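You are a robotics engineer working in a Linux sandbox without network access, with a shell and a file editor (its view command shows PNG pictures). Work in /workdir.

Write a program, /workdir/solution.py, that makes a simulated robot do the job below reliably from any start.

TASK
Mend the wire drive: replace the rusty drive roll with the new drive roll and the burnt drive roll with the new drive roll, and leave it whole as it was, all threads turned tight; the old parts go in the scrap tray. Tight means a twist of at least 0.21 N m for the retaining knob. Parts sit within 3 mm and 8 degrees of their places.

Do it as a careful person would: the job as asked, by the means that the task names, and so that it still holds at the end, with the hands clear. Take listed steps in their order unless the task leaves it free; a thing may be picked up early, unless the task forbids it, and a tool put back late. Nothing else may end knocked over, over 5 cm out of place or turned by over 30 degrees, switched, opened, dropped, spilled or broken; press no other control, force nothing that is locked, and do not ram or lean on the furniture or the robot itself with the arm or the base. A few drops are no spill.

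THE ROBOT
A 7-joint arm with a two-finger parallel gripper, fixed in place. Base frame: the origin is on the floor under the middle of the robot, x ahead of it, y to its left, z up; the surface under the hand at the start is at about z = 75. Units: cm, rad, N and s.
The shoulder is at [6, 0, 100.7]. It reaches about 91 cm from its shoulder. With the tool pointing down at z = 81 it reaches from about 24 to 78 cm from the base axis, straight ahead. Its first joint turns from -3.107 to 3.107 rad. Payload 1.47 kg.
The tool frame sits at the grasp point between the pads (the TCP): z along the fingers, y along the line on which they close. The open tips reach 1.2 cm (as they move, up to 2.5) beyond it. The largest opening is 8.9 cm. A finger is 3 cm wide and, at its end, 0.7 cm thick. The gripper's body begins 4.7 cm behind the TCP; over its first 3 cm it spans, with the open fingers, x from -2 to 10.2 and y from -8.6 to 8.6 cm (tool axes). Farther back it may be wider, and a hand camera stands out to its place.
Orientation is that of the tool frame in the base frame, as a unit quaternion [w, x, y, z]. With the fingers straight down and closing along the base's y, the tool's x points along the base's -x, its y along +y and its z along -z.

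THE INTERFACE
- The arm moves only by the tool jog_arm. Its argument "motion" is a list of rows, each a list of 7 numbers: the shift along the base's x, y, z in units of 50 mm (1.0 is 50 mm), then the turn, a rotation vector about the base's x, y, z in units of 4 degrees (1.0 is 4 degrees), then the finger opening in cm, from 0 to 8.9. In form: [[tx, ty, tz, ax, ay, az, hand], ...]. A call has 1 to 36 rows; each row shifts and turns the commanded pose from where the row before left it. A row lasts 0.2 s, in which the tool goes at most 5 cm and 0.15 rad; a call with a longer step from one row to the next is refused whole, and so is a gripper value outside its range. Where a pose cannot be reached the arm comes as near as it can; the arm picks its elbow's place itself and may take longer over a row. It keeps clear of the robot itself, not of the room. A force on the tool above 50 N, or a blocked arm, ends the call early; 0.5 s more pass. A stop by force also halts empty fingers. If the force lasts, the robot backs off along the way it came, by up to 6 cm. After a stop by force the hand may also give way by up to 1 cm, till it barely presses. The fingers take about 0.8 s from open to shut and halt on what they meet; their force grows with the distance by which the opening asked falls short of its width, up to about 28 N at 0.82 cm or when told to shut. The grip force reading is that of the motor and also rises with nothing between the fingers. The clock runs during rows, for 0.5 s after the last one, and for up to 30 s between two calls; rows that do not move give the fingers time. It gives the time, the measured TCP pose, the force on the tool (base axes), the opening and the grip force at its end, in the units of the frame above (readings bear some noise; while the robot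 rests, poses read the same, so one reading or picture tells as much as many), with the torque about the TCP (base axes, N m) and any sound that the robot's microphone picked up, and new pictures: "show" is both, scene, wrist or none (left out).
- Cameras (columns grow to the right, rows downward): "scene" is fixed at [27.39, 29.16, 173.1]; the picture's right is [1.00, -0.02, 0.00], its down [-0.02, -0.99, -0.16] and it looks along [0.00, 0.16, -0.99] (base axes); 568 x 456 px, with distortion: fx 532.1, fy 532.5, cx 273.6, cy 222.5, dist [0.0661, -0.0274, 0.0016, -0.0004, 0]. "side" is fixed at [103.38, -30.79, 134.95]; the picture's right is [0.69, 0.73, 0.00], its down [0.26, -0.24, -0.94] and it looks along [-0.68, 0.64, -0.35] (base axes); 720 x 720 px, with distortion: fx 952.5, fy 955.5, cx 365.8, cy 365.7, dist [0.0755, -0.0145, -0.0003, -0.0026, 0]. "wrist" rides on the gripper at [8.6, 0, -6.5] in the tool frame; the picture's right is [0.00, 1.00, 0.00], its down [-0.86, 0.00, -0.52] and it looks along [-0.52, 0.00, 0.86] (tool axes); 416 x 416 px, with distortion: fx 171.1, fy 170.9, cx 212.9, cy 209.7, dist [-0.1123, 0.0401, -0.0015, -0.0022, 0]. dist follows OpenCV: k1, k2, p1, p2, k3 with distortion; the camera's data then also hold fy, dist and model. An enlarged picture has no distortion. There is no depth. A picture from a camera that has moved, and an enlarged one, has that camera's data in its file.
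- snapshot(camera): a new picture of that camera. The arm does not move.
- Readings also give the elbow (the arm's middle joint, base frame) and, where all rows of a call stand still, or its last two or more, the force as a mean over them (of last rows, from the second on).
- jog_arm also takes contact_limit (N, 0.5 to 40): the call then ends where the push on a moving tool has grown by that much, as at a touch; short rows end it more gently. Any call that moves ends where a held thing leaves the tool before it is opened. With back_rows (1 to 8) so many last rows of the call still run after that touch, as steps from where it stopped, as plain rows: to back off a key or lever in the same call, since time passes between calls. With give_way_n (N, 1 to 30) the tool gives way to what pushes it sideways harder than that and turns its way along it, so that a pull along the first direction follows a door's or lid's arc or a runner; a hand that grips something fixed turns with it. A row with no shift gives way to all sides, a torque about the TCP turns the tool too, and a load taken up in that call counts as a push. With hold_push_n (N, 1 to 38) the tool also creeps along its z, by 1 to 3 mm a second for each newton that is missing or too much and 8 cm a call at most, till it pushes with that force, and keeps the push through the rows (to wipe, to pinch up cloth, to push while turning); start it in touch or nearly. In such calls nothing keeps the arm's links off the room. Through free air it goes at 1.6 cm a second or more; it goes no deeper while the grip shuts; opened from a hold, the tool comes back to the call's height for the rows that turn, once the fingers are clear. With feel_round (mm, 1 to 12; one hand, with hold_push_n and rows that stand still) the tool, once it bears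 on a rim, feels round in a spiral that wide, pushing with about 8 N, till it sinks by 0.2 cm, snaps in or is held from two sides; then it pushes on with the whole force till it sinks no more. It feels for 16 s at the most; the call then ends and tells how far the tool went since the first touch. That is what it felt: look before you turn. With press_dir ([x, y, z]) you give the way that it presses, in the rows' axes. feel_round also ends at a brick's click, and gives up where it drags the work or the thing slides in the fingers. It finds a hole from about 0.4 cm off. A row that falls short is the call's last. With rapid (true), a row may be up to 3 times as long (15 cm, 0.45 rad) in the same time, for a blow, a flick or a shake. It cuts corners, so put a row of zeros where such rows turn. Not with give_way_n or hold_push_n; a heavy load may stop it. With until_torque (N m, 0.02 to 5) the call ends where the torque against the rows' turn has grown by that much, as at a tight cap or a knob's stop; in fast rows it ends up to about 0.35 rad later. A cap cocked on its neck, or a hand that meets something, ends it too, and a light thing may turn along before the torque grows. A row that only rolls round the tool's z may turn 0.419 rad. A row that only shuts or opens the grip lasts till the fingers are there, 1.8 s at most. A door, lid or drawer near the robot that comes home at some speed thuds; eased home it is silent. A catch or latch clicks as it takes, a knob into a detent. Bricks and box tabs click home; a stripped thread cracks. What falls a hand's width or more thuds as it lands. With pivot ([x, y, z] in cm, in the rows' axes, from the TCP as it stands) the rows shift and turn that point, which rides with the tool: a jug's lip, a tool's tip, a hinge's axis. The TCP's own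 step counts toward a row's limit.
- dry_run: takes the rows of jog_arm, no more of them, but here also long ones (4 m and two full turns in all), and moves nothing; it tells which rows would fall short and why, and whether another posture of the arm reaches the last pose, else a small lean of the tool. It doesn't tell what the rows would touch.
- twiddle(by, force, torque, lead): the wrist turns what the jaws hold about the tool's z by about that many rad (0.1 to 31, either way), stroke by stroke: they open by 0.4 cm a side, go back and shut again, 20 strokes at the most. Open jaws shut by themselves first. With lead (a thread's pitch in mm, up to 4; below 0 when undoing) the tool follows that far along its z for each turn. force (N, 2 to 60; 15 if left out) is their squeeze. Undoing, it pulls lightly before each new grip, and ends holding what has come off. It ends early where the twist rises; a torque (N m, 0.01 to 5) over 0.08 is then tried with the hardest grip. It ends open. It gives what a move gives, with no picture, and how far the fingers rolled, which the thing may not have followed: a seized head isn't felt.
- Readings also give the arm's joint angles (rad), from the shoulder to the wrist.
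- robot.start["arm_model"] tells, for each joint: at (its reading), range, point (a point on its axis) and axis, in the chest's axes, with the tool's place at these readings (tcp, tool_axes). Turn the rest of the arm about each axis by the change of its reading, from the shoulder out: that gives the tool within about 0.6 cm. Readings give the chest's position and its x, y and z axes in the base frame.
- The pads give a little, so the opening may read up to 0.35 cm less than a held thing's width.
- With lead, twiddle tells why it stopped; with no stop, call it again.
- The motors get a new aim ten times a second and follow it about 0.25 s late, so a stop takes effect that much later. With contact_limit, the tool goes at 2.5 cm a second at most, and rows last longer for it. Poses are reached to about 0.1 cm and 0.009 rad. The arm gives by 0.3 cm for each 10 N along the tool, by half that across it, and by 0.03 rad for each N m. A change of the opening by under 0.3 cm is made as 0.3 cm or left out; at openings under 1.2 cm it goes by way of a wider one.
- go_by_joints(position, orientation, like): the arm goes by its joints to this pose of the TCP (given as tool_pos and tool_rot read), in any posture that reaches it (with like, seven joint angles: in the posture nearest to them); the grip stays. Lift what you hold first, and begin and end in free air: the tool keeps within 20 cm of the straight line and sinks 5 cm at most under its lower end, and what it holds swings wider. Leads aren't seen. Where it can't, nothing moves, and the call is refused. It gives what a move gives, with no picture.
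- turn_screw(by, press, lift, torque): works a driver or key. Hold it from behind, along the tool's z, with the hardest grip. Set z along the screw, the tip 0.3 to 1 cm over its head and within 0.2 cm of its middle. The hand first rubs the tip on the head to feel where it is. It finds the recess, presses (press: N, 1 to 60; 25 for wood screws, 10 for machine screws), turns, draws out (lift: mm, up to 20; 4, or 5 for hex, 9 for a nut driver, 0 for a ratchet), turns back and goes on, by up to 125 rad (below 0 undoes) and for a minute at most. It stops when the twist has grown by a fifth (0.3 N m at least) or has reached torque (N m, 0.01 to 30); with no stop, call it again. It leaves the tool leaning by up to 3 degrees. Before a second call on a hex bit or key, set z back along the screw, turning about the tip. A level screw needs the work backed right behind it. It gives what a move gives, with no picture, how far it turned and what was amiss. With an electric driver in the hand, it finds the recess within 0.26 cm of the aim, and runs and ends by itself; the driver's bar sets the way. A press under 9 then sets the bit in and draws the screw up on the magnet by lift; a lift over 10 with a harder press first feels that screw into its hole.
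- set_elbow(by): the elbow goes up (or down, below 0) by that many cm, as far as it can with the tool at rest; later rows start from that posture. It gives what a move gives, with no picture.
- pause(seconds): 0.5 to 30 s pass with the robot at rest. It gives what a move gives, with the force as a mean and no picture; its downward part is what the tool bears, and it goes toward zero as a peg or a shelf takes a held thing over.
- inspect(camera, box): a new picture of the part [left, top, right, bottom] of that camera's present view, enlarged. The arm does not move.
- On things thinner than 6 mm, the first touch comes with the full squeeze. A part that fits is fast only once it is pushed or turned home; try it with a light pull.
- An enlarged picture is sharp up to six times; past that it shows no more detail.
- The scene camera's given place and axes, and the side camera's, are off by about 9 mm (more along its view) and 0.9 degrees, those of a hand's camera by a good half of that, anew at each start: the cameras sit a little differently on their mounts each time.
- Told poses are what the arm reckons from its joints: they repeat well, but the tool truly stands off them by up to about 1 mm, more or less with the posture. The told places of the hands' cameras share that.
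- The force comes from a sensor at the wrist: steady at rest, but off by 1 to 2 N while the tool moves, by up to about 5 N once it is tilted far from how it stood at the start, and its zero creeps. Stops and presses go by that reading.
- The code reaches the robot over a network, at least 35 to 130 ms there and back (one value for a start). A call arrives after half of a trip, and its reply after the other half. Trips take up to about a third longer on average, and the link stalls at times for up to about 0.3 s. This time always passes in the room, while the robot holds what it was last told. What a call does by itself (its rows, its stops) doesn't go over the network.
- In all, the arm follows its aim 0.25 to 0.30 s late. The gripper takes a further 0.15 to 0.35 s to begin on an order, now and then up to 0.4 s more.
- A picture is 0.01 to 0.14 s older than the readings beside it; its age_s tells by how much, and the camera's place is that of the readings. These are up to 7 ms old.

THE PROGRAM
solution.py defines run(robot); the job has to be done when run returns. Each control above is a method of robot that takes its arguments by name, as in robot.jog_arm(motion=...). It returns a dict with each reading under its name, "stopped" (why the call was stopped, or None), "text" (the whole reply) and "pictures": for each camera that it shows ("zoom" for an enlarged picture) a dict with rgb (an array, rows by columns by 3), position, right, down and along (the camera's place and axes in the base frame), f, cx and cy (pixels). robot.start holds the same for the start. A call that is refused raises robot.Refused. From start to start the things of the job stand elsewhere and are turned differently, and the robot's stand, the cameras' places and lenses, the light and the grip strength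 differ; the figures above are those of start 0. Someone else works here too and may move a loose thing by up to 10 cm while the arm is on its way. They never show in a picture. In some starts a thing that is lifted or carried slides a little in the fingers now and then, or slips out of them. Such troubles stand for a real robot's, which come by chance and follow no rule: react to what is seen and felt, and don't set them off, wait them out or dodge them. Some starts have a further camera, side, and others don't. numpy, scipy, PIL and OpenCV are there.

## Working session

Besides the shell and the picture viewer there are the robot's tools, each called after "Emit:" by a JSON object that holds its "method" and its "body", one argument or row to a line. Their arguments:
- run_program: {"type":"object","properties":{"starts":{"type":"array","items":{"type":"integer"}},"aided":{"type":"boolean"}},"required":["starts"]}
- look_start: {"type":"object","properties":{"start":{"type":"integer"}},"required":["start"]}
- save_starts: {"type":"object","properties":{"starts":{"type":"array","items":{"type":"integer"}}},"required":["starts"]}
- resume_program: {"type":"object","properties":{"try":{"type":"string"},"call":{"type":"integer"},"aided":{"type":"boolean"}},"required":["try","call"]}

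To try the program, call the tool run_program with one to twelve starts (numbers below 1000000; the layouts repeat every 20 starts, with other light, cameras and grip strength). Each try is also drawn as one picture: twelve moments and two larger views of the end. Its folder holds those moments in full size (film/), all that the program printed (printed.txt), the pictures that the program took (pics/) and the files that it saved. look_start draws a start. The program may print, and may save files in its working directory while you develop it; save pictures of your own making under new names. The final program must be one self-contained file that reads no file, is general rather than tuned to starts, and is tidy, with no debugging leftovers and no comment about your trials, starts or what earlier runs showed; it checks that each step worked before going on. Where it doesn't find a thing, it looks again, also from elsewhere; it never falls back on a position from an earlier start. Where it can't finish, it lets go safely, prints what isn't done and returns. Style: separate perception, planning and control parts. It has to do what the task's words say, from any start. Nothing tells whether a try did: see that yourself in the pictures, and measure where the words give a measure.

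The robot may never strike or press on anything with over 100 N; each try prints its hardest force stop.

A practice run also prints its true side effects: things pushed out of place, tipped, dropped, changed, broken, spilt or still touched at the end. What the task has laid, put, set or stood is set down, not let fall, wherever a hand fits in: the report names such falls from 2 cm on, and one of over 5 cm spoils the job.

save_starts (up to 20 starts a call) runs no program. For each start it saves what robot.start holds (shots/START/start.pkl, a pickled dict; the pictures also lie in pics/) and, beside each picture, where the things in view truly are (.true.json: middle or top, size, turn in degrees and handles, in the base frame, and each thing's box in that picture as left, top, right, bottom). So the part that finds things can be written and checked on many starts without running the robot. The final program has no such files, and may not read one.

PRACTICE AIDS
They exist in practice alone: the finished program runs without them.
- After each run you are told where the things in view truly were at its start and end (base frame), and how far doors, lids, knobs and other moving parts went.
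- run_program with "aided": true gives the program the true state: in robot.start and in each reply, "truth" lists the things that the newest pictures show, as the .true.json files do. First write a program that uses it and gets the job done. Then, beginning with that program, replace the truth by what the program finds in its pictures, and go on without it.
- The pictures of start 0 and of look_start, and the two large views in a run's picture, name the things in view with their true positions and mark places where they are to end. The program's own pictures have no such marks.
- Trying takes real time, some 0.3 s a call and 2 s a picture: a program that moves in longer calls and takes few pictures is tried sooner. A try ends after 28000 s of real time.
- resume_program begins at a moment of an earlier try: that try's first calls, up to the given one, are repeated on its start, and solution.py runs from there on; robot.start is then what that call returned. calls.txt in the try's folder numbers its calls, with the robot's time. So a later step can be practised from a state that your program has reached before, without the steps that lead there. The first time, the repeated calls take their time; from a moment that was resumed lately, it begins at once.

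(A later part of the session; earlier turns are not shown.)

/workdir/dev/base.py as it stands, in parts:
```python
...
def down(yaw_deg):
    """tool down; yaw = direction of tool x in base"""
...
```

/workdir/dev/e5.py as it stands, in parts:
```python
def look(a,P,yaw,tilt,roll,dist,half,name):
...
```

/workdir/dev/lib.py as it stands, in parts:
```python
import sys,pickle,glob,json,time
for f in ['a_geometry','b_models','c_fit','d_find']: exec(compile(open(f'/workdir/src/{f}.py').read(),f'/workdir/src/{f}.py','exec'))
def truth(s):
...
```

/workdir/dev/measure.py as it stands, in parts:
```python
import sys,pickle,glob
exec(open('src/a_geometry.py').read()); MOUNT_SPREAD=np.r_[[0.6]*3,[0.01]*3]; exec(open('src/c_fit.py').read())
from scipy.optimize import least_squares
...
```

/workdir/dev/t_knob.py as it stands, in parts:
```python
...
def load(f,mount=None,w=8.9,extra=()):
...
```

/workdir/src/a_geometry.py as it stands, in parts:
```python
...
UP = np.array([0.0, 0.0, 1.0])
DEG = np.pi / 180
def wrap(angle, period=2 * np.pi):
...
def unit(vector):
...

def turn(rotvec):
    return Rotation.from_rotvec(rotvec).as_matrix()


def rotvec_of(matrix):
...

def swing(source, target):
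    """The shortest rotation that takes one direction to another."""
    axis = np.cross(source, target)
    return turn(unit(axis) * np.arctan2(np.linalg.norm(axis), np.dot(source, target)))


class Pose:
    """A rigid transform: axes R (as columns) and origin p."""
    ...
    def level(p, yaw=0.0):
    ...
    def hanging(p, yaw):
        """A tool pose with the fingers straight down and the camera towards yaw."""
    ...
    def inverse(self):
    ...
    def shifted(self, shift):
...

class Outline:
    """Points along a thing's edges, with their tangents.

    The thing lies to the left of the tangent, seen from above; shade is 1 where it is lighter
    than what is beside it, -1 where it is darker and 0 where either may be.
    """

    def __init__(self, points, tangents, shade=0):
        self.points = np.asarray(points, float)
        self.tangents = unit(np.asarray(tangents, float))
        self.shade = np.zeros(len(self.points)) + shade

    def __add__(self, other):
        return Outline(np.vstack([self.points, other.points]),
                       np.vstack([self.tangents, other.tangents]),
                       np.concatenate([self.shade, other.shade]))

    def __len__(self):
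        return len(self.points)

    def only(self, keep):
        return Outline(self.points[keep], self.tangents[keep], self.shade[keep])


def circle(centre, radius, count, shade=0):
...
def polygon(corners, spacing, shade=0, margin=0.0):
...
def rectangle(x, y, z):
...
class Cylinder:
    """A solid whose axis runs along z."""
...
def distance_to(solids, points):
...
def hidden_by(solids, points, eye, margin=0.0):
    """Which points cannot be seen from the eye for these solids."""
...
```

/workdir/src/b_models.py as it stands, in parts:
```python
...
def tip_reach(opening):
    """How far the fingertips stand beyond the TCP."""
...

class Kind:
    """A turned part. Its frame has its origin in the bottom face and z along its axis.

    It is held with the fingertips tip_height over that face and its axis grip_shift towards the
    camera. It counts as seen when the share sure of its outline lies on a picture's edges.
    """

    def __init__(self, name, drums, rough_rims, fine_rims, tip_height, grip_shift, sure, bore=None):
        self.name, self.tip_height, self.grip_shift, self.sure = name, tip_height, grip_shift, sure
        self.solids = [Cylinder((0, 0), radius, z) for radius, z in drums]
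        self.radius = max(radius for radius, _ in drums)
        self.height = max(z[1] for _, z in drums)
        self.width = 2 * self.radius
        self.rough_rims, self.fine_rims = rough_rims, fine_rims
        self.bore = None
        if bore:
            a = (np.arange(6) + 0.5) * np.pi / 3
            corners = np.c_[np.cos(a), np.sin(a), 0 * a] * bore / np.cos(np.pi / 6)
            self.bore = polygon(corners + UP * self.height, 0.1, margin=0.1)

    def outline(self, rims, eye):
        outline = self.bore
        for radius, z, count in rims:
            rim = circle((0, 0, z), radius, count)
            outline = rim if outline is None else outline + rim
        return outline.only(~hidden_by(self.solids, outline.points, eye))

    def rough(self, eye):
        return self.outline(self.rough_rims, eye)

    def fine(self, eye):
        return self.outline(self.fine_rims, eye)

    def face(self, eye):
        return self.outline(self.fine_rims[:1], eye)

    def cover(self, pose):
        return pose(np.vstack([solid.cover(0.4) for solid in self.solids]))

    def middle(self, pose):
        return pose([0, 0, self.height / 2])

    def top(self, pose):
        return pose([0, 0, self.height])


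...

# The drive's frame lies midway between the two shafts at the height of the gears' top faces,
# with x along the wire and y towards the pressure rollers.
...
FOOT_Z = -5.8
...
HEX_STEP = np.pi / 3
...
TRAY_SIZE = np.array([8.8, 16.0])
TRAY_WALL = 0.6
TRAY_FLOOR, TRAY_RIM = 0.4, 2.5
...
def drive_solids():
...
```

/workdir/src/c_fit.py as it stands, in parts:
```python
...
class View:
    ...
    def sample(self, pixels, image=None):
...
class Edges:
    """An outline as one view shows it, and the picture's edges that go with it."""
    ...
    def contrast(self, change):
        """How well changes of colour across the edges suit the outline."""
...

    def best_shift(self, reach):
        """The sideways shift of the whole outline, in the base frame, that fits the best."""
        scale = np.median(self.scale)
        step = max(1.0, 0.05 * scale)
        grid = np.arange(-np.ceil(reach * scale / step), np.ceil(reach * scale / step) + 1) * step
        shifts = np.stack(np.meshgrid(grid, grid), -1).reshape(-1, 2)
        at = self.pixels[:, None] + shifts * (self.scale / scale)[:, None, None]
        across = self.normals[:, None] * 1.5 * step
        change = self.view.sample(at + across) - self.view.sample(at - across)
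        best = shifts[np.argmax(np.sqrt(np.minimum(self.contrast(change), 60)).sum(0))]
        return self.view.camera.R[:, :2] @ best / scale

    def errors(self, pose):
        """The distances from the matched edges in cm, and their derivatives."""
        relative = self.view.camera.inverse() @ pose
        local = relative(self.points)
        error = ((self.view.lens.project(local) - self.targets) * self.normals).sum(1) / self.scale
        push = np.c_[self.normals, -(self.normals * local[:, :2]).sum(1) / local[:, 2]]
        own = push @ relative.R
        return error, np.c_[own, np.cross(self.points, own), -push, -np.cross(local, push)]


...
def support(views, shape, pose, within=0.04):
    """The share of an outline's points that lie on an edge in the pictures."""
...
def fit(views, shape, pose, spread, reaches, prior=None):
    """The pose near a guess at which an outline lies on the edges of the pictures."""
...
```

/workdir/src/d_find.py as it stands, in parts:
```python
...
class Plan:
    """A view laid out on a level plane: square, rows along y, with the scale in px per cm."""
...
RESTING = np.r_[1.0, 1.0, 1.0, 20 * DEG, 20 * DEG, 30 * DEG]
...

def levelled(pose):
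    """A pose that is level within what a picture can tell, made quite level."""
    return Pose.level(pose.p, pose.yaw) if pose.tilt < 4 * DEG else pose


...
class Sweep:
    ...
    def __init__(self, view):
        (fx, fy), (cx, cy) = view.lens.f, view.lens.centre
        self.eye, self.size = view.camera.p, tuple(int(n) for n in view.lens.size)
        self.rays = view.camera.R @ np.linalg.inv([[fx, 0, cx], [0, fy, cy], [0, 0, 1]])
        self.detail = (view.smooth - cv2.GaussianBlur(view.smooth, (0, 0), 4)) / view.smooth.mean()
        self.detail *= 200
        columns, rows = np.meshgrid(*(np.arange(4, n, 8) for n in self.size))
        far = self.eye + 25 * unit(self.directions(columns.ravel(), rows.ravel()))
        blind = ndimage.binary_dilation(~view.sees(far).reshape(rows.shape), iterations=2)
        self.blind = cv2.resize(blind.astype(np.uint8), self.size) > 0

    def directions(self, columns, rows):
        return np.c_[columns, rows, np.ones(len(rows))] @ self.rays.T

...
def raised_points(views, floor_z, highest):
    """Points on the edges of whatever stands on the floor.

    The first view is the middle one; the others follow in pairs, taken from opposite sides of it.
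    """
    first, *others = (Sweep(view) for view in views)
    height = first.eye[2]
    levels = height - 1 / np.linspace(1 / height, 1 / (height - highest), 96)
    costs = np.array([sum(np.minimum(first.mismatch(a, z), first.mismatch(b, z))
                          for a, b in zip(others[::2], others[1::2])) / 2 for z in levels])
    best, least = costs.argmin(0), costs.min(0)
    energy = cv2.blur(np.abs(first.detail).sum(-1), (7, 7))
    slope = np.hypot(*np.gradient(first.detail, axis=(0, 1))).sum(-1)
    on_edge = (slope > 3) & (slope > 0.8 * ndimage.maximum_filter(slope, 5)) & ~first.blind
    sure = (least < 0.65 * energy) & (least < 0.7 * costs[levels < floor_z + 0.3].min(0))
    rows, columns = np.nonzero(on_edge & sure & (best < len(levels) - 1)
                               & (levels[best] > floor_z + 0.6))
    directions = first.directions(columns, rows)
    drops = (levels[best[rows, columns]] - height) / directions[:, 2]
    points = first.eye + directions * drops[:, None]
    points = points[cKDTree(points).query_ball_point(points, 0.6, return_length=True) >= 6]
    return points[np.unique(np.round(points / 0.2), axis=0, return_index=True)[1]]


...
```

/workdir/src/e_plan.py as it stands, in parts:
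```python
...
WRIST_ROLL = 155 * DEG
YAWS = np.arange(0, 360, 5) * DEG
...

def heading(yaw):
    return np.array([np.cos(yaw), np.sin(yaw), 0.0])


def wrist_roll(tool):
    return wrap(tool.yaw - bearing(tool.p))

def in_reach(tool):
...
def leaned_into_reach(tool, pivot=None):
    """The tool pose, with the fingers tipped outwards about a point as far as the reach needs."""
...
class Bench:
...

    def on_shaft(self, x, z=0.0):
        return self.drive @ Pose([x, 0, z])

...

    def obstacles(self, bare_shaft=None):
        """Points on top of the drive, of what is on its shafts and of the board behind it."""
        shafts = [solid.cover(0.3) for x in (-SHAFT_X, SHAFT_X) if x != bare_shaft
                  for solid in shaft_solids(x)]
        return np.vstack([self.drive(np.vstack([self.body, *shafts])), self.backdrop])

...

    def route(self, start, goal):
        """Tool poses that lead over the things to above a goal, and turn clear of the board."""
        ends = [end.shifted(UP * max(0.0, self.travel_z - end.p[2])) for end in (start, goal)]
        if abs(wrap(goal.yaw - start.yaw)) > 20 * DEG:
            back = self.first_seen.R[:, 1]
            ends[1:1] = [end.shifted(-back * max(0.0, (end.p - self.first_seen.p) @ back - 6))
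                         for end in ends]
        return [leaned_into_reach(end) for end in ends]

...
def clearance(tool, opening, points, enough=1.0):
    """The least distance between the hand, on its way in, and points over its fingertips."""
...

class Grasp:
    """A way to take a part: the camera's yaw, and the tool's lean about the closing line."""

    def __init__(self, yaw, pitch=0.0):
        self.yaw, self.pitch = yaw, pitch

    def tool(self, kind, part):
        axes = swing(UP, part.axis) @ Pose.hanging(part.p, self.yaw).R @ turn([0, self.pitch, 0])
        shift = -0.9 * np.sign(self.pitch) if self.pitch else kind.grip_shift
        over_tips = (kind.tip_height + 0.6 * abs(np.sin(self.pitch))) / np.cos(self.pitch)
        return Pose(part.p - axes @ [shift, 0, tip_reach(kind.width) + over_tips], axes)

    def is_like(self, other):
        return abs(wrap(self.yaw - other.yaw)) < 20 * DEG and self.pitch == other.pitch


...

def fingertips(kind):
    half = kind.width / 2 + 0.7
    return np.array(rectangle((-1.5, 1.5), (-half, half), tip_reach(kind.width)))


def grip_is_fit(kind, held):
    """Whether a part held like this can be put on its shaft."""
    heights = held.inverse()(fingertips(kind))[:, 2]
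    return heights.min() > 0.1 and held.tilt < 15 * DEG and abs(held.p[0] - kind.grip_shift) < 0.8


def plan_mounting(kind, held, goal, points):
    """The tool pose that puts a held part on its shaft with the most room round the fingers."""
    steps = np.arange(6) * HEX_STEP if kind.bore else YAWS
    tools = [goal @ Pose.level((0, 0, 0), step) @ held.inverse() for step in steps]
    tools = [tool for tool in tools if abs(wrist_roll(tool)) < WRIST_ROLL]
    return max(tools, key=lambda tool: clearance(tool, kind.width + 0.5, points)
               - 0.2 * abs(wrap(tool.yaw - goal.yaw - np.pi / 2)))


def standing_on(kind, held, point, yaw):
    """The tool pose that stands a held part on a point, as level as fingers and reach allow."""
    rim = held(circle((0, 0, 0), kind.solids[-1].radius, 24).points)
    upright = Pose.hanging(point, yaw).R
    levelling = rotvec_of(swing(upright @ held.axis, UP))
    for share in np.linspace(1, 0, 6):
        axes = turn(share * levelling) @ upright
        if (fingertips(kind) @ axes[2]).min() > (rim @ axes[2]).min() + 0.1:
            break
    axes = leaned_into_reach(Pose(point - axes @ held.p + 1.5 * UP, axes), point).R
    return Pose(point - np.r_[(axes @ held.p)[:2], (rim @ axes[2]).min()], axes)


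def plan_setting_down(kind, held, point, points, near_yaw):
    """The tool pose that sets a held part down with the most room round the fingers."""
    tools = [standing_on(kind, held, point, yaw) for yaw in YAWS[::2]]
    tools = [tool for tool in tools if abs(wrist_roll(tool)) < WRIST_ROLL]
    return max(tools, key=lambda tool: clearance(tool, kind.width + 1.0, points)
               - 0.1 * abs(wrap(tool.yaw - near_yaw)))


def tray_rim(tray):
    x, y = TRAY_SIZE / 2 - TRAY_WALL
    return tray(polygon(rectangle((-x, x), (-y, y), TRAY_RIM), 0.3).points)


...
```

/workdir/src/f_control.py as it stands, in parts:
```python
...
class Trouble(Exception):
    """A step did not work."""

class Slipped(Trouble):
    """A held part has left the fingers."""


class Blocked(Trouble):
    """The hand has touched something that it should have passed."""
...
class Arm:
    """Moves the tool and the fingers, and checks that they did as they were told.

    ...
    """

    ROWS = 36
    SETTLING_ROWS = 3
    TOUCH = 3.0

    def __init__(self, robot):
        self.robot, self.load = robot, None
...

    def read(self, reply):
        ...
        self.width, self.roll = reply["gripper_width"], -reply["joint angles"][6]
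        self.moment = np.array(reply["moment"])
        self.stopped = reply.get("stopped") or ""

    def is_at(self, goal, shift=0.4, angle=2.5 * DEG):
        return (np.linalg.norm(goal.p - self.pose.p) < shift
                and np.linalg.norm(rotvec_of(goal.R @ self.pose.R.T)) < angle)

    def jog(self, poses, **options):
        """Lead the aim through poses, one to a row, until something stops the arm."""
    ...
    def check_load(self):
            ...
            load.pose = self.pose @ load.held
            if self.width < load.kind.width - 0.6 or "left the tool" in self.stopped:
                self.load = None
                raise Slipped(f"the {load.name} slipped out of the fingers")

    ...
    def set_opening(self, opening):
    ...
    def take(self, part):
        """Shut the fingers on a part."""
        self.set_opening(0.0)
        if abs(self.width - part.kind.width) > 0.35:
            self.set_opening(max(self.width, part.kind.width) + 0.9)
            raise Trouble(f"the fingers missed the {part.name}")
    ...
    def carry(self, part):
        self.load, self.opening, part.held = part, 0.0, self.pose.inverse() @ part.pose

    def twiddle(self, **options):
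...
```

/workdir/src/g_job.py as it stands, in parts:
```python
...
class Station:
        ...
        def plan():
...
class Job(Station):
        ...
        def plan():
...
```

```bash
cd /workdir && cp -r src src_v17 && python3 - <<'EOF'
def edit(p,*pairs):
    p='/workdir/src/'+p; s=open(p).read()
    for a,b in pairs:
        assert s.count(a)==1,(p,s.count(a),a)
        s=s.replace(a,b)
    open(p,'w').write(s)
def between(p,a,b,new):
    p='/workdir/src/'+p; s=open(p).read()
    i=s.index(a); j=s.index(b,i) if b else len(s)
    open(p,'w').write(s[:i]+new+s[j:])

between('b_models.py','class Kind:','# The drive\'s frame lies','''class Kind:
    """A turned part made of drums. Its frame has its origin in the bottom face and z along its axis.

    It is held by its first drum, with the fingertips tip_height over the bottom face and its axis
    grip_shift towards the camera. It counts as seen when the share sure of its outline lies on a
    picture's edges. Rims are circles, given by their radius, height and number of points.
    """

    def __init__(self, name, drums, tip_height, grip_shift, sure, rough_rims, fine_rims, all_rims,
                 bore=None):
        self.name, self.tip_height, self.grip_shift, self.sure = name, tip_height, grip_shift, sure
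        self.solids = [Cylinder((0, 0), radius, z) for radius, z in drums]
        self.radius, (waist, self.height) = drums[0]
        self.width, self.grip_height = 2 * self.radius, (waist + self.height) / 2
        self.rough_rims, self.fine_rims, self.all_rims = rough_rims, fine_rims, all_rims
        self.rim_points = np.vstack([circle((0, 0, z), radius, 24).points
                                     for radius, ends in drums for z in ends])
        self.bore = []
        if bore:
            a = (np.arange(6) + 0.5) * np.pi / 3
            corners = np.c_[np.cos(a), np.sin(a), 0 * a] * bore / np.cos(np.pi / 6)
            self.bore = [polygon(corners + UP * z, 0.1, margin=0.1) for z in (self.height, 0)]

    def visible(self, rims, more, eye):
        first, *others = [circle((0, 0, z), radius, count) for radius, z, count in rims] + more
        outline = sum(others, first)
        return outline.only(~hidden_by(self.solids, outline.points, eye))

    def contour(self, eye):
        """The edges that are seen from whichever side the eye is on."""
        flanks, distance = [], np.linalg.norm(eye[:2])
        for drum in self.solids:
            if distance > 2 * drum.radius:
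                z = np.arange(drum.z[0] + 0.1, drum.z[1], 0.12)[:, None]
                for side in (-1, 1):
                    a = np.arctan2(eye[1], eye[0]) + side * np.arccos(drum.radius / distance)
                    flanks.append(Outline(drum.radius * heading(a) + z * UP, 0 * z + UP))
        return self.visible(self.all_rims, self.bore + flanks, eye)

    def from_above(self, rims, eye):
        if unit(eye - self.height * UP)[2] < 0.25:
            return self.contour(eye)
        return self.visible(rims, self.bore[:1], eye)

    def rough(self, eye):
        return self.from_above(self.rough_rims, eye)

    def fine(self, eye):
        return self.from_above(self.fine_rims, eye)

    def face(self, eye):
        return self.from_above(self.fine_rims[:1], eye)

    def cover(self, pose):
        return pose(np.vstack([solid.cover(0.4) for solid in self.solids] + [self.rim_points]))

    def middle(self, pose):
        return pose(self.height / 2 * UP)

    def grip_point(self, pose):
        return pose(self.grip_height * UP)

    def bottom(self, pose):
        """The height of the part's lowest point."""
        return pose(self.rim_points)[:, 2].min()


ROLL = Kind("drive roll", drums=[(2.0, (0, 1.4))], bore=0.98,
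            tip_height=0.3, grip_shift=0.4, sure=0.6,
            rough_rims=[(1.97, 1.38, 60)],
            fine_rims=[(1.945, 1.4, 72), (2.0, 1.345, 36)],
            all_rims=[(1.97, 1.38, 60), (1.97, 0.02, 60), (2.0, 0.575, 20), (2.0, 0.825, 20)])
KNOB = Kind("retaining knob", drums=[(1.5, (1.4, 2.8)), (0.9, (0.4, 1.4)), (1.35, (0, 0.4))],
            tip_height=0.7, grip_shift=0.0, sure=0.45,
            rough_rims=[(1.46, 2.78, 60), (1.47, 1.4, 30), (1.35, 0.0, 30)],
            fine_rims=[(1.44, 2.8, 60), (1.485, 2.755, 60), (1.475, 1.4, 60), (1.31, 0.4, 30),
                       (1.35, 0.02, 60)],
            all_rims=[(1.47, 2.78, 48), (1.475, 1.41, 48), (1.34, 0.39, 44), (1.34, 0.01, 44)])

''')
edit('a_geometry.py',('''def turn(rotvec):
''','''def heading(yaw):
    return np.array([np.cos(yaw), np.sin(yaw), 0.0])


def turn(rotvec):
'''),('''def swing(source, target):
''','''def angle_between(first, second):
    """The angle of the rotation from one pose's axes to another's."""
    return np.linalg.norm(rotvec_of(second.R @ first.R.T))


def swing(source, target):
'''),('''class Outline:
''','''def directions(count):
    """Unit vectors spread evenly over the sphere."""
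    z = 1 - (2 * np.arange(count) + 1) / count
    a = np.arange(count) * np.pi * (3 - np.sqrt(5))
    return np.c_[np.sqrt(1 - z * z) * np.cos(a), np.sqrt(1 - z * z) * np.sin(a), z]


class Outline:
'''))
between('c_fit.py','    def best_shift(','    def errors(','''    def shift_scores(self, reach, step):
        """How well the whole outline fits at each shift across the picture; shifts are in cm."""
        scale = np.median(self.scale)
        step = max(step, 1 / scale)
        span = np.arange(-np.ceil(reach / step), np.ceil(reach / step) + 1) * step
        shifts = np.stack(np.meshgrid(span, span), -1).reshape(-1, 2)
        at = self.pixels[:, None] + shifts * self.scale[:, None, None]
        across = self.normals[:, None] * 1.5 * step * scale
        change = self.view.sample(at + across) - self.view.sample(at - across)
        return shifts, np.sqrt(np.minimum(self.contrast(change), 60)).mean(0)

    def best_shift(self, reach):
        """The sideways shift of the whole outline, in the base frame, that fits the best."""
        shifts, scores = self.shift_scores(reach, 0.05)
        return self.view.camera.R[:, :2] @ shifts[scores.argmax()]

''')
edit('d_find.py',('''def levelled(pose):
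''','''def fit_fallen(views, kind, near):
    """A part whose middle is near a point, however it lies, and the share that bears it out."""
    span = np.arange(-1.8, 1.9, 0.15)
    middles = near + np.stack(np.meshgrid(span, span, span), -1).reshape(-1, 3)
    lookups, guesses = {}, []
    for axis in directions(100)[:50 if kind.bore else 100]:
        pose, total = Pose(near - axis * kind.height / 2, swing(UP, axis)), 0
        for view in views:
            shifts, scores = Edges(view, kind.contour, pose).shift_scores(2.2, 0.13)
            if view not in lookups:
                local, there = view.camera.inverse()(near), view.camera.inverse()(middles)
                seen_shifts = there[:, :2] * local[2] / there[:, 2:] - local[:2]
                lookups[view] = cKDTree(shifts).query(seen_shifts)[1]
            total = total + scores[lookups[view]]
        guesses.append((total.max(), pose.shifted(middles[total.argmax()] - near)))
    results = []
    for _, guess in sorted(guesses, key=lambda guess: -guess[0])[:8]:
        for spin in np.arange(3 if kind.bore else 1) * HEX_STEP / 3:
            pose = fit(views, kind.contour, guess @ Pose.level((0, 0, 0), spin), RESTING,
                       (0.35, 0.25, 0.15, 0.1, 0.06))
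            results.append((pose, support(views, kind.contour, pose)))
    return max(results, key=lambda result: result[1])


def spot_changes(before, after, centre, half):
    """Points on the centre's level where two views from the same place differ over a part's size."""
    plans = [Plan(view, centre, half, scale=6) for view in (before, after)]
    old, new = (np.sqrt(plan.rgb + 20) * 20 for plan in plans)
    near = np.ones((3, 3), np.uint8)
    excess = np.maximum(new - cv2.dilate(old, near), cv2.erode(old, near) - new).max(-1)
    change = np.clip((excess - 5) / 15, 0, 1) * (plans[0].seen & plans[1].seen)
    score = cv2.GaussianBlur(change.astype(np.float32), (0, 0), 1.2 * plans[0].scale)
    rows, columns = np.nonzero((score == ndimage.maximum_filter(score, 19)) & (score > 0.12))
    return [plans[0].point(column, row) for row, column in zip(rows, columns)]


def levelled(pose):
'''),
('''    def directions(self, columns, rows):
''','''    def through(self, columns, rows):
        """The rays through pixels."""
'''),("unit(self.directions(columns.ravel()","unit(self.through(columns.ravel()"),
('''    directions = first.directions(columns, rows)
    drops = (levels[best[rows, columns]] - height) / directions[:, 2]
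    points = first.eye + directions * drops[:, None]
''','''    rays = first.through(columns, rows)
    points = first.eye + rays * ((levels[best[rows, columns]] - height) / rays[:, 2])[:, None]
'''))

edit('e_plan.py',('''def heading(yaw):
    return np.array([np.cos(yaw), np.sin(yaw), 0.0])


''',''),
('''    def on_shaft(self, x, z=0.0):
''','''    def safe_z(self, tool):
        """The travelling height, raised by as much as a leaning tool's camera may hang down."""
        return self.travel_z + max(0.0, 10.3 * np.sin(tool.tilt) - 4.7 * np.cos(tool.tilt) - 3.2)

    def on_shaft(self, x, z=0.0):
'''),
('''    def obstacles(self, bare_shaft=None):
''','''    def landing(self, eye, point):
        """Where the middle of a part would rest that is seen from the eye in line with a point."""
        ray = (point - eye) / (eye - point)[2]
        line = eye + ray * (eye[2] - np.arange(self.travel_z, self.floor_z + 1.3, -0.2))[:, None]
        free = distance_to(drive_solids(), self.drive.inverse()(line)) > 1.0
        return line[-1] if free.all() else line[free.argmin()]

    def obstacles(self, bare_shaft=None):
'''),
('''        ends = [end.shifted(UP * max(0.0, self.travel_z - end.p[2])) for end in (start, goal)]
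''','''        height = max(self.safe_z(start), self.safe_z(goal))
        ends = [end.shifted(UP * max(0.0, height - end.p[2])) for end in (start, goal)]
'''),
('''    def route(self, start, goal):
''','''    def watch_points(self):
        """Points on the bench about which a part that slips may come to rest."""
        return self.first_seen([(x, 2.0, FOOT_Z / 2) for x in (-17, 0, 17)])

    def route(self, start, goal):
'''))
between('e_plan.py','class Grasp:','def grip_is_fit','''def fingertips(kind):
    half = kind.width / 2 + 0.7
    return np.array(rectangle((-1.5, 1.5), (-half, half), tip_reach(kind.width)))


def grasp_at(kind, point, axes, shift, depth):
    """The tool pose with a point between the pads, shift towards the camera and depth from the tips."""
    return Pose(point - axes @ [shift, 0, tip_reach(kind.width) - depth], axes)


def straight_grasp(kind, part, yaw):
    axes = swing(UP, part.axis) @ Pose.hanging(part.p, yaw).R
    return grasp_at(kind, kind.grip_point(part), axes, kind.grip_shift,
                    kind.grip_height - kind.tip_height)


def grasps(kind, part, floor_z):
    """Tool poses that pinch a part across its axis, with the fingertips over what it rests on."""
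    point, lying = kind.grip_point(part), part.tilt > 35 * DEG
    if lying:
        up, yaws = UP, np.arctan2(part.axis[1], part.axis[0]) + np.array([0, np.pi])
        room, deepest = point[2] - kind.bottom(part) - 0.25, 0.9
    else:
        up, yaws, deepest = part.axis * np.sign(part.axis[2]), YAWS, np.inf
        room = kind.grip_height - kind.tip_height if part.axis[2] > 0 else 0.4
    for pitch in np.array([0, 12, -12, 24, -24] + [36, -36] * lying) * DEG:
        shifts = [0.0, 0.6, -0.6] if lying else [-0.6 * np.sign(pitch) or kind.grip_shift]
        for shift in shifts:
            corner = (1.5 + shift * np.sign(pitch)) * abs(np.sin(pitch))
            depth = min(deepest, (room - corner) / np.cos(pitch))
            for yaw in yaws if depth > (0.5 if lying else 0.0) else []:
                axes = swing(UP, up) @ Pose.hanging(point, yaw).R @ turn([0, pitch, 0])
                tool = grasp_at(kind, point, axes, shift, depth)
                sunk = floor_z + 0.2 - tool(fingertips(kind))[:, 2].min()
                yield tool.shifted(-np.clip(sunk, 0, 0.4) * tool.axis)


def plan_grasp(kind, part, floor_z, points, seen, failed):
    """The best grasp that is unlike those that failed, or None if none leaves the hand room.

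    Of the points, those only seen may belong to things that are taller than they look.
    """
    opening, best = kind.width + 1.0, (-np.inf, None)
    points = np.vstack([points, seen])
    points = points[np.linalg.norm((points - part.p)[:, :2], axis=1) < 22]
    if_tall = np.c_[seen[::3, :2], np.full(len(seen[::3]), floor_z + 11)]
    for tool in grasps(kind, part, floor_z):
        held = tool.inverse() @ part
        askew = held.tilt if kind.bore else np.arccos(np.clip(-held.axis[2], -1, 1))
        skew = abs(wrap(held.yaw + np.pi / 2, HEX_STEP)) if kind.bore and askew < 0.5 else 0.0
        if part.axis[2] < -np.cos(35 * DEG):
            askew *= 3
        cost = (4 * abs(tool.R[2, 1]) + 0.2 * skew + 0.02 * wrist_roll(tool) ** 2
                + 0.35 * (askew > 5 * DEG) + 0.3 * askew)
        if (1.5 - cost < best[0] or tool.tilt > 37 * DEG or abs(wrist_roll(tool)) > WRIST_ROLL
                or not in_reach(tool.shifted(-4 * tool.axis))
                or any(angle_between(tool, other) < 11 * DEG
                       and np.linalg.norm(tool.p - other.p) < 0.5 for other in failed)):
            continue
        room = clearance(tool, opening, points, enough=1.5)
        if room > -0.4:
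            merit = (np.sqrt(room) if room > 0 else 10 * room - 1) - cost
            merit += 0.2 * max(-1.0, clearance(tool, opening, if_tall))
            best = max(best, (merit, tool), key=lambda option: option[0])
    return best[1]


''')
edit('e_plan.py',("held.tilt < 15 * DEG and abs(held.p[0] - kind.grip_shift) < 0.8","held.axis[2] < -np.cos(15 * DEG) and abs(held.p[0] - kind.grip_shift) < 0.8"))
between('e_plan.py','def standing_on(','def tray_rim','''def standing_on(kind, held, point, axes):
    """The tool pose with about these axes that sets a held part down on a point."""
    axes = leaned_into_reach(Pose(point - axes @ held.p + 1.5 * UP, axes), point).R
    part = Pose(R=axes) @ held
    return Pose(point - np.r_[part.p[:2], kind.bottom(part)], axes)


def plan_setting_down(kind, held, point, points, near_yaw):
    """The tool pose that sets a held part down as upright as it can, with room round the hand."""
    levelling = rotvec_of(swing(held.axis, -UP))
    angle, best = np.linalg.norm(levelling), (-np.inf, None)
    for lean in np.r_[np.arange(min(angle, 60 * DEG), 0, -6 * DEG), 0]:
        for yaw in YAWS[::2]:
            axes = Pose.hanging(point, yaw).R @ turn(unit(levelling) * lean)
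            tool = standing_on(kind, held, point, axes)
            cost = 2 * (angle - lean) + 0.1 * abs(wrap(yaw - near_yaw))
            touches = tool(fingertips(kind))[:, 2].min() < point[2] + 0.1
            if 1 - cost < best[0] or (lean and touches) or abs(wrist_roll(tool)) > WRIST_ROLL - lean:
                continue
            room = clearance(tool, kind.width + 1.0, points)
            best = max(best, (room - 3 * (room < 0.1) - cost, tool), key=lambda option: option[0])
    return best[1]


''')
edit('e_plan.py',('''    x, y = TRAY_SIZE / 2 - TRAY_WALL
    return tray(polygon(rectangle((-x, x), (-y, y), TRAY_RIM), 0.3).points)
''','''    return tray(np.vstack([polygon(rectangle((-x, x), (-y, y), TRAY_RIM), 0.3).points
                           for x, y in (TRAY_SIZE / 2 - TRAY_WALL, TRAY_SIZE / 2 - 0.15)]))
'''))

edit('f_control.py',('''class Slipped(Trouble):
    """A held part has left the fingers."""


''',''),
('''    TOUCH = 3.0
''','''    TOUCH = 3.0
    SQUEEZE = 0.4
'''),
('''        self.moment = np.array(reply["moment"])
''','''        self.moment, self.grip_force = np.array(reply["moment"]), reply["grip_force"]
'''),
('''        return (np.linalg.norm(goal.p - self.pose.p) < shift
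                and np.linalg.norm(rotvec_of(goal.R @ self.pose.R.T)) < angle)
''','''        return np.linalg.norm(goal.p - self.pose.p) < shift and angle_between(self.pose, goal) < angle

    def holds(self, kind):
        return self.grip_force > 3 and abs(self.width - kind.width) < 0.3
'''),
('''            if self.width < load.kind.width - 0.6 or "left the tool" in self.stopped:
                self.load = None
                raise Slipped(''','''            if "left the tool" in self.stopped or not self.holds(load.kind):
                self.load = None
                raise Trouble('''),
('''        """Shut the fingers on a part."""
        self.set_opening(0.0)
        if abs(self.width - part.kind.width) > 0.35:
''','''        """Close the fingers on a part, only so far that they cannot flick it away if it slips."""
        self.set_opening(part.kind.width - self.SQUEEZE)
        if not self.holds(part.kind):
            self.jog([self.aim] * 3)
        if not self.holds(part.kind):
'''),
('''        self.load, self.opening, part.held = part, 0.0, self.pose.inverse() @ part.pose
''','''        self.load, self.opening = part, part.kind.width - self.SQUEEZE
        part.held = self.pose.inverse() @ part.pose
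'''))
EOF
grep -n "Grasp\|\.top(" src/*.py
```

```text
src/g_job.py:320:        grasp = Grasp(self.bench.facing).tool(kind, self.bench.on_shaft(x, z))
src/g_job.py:324:        self.close_in(Grasp(self.bench.facing).tool(kind, self.bench.on_shaft(x, z)), kind)
```

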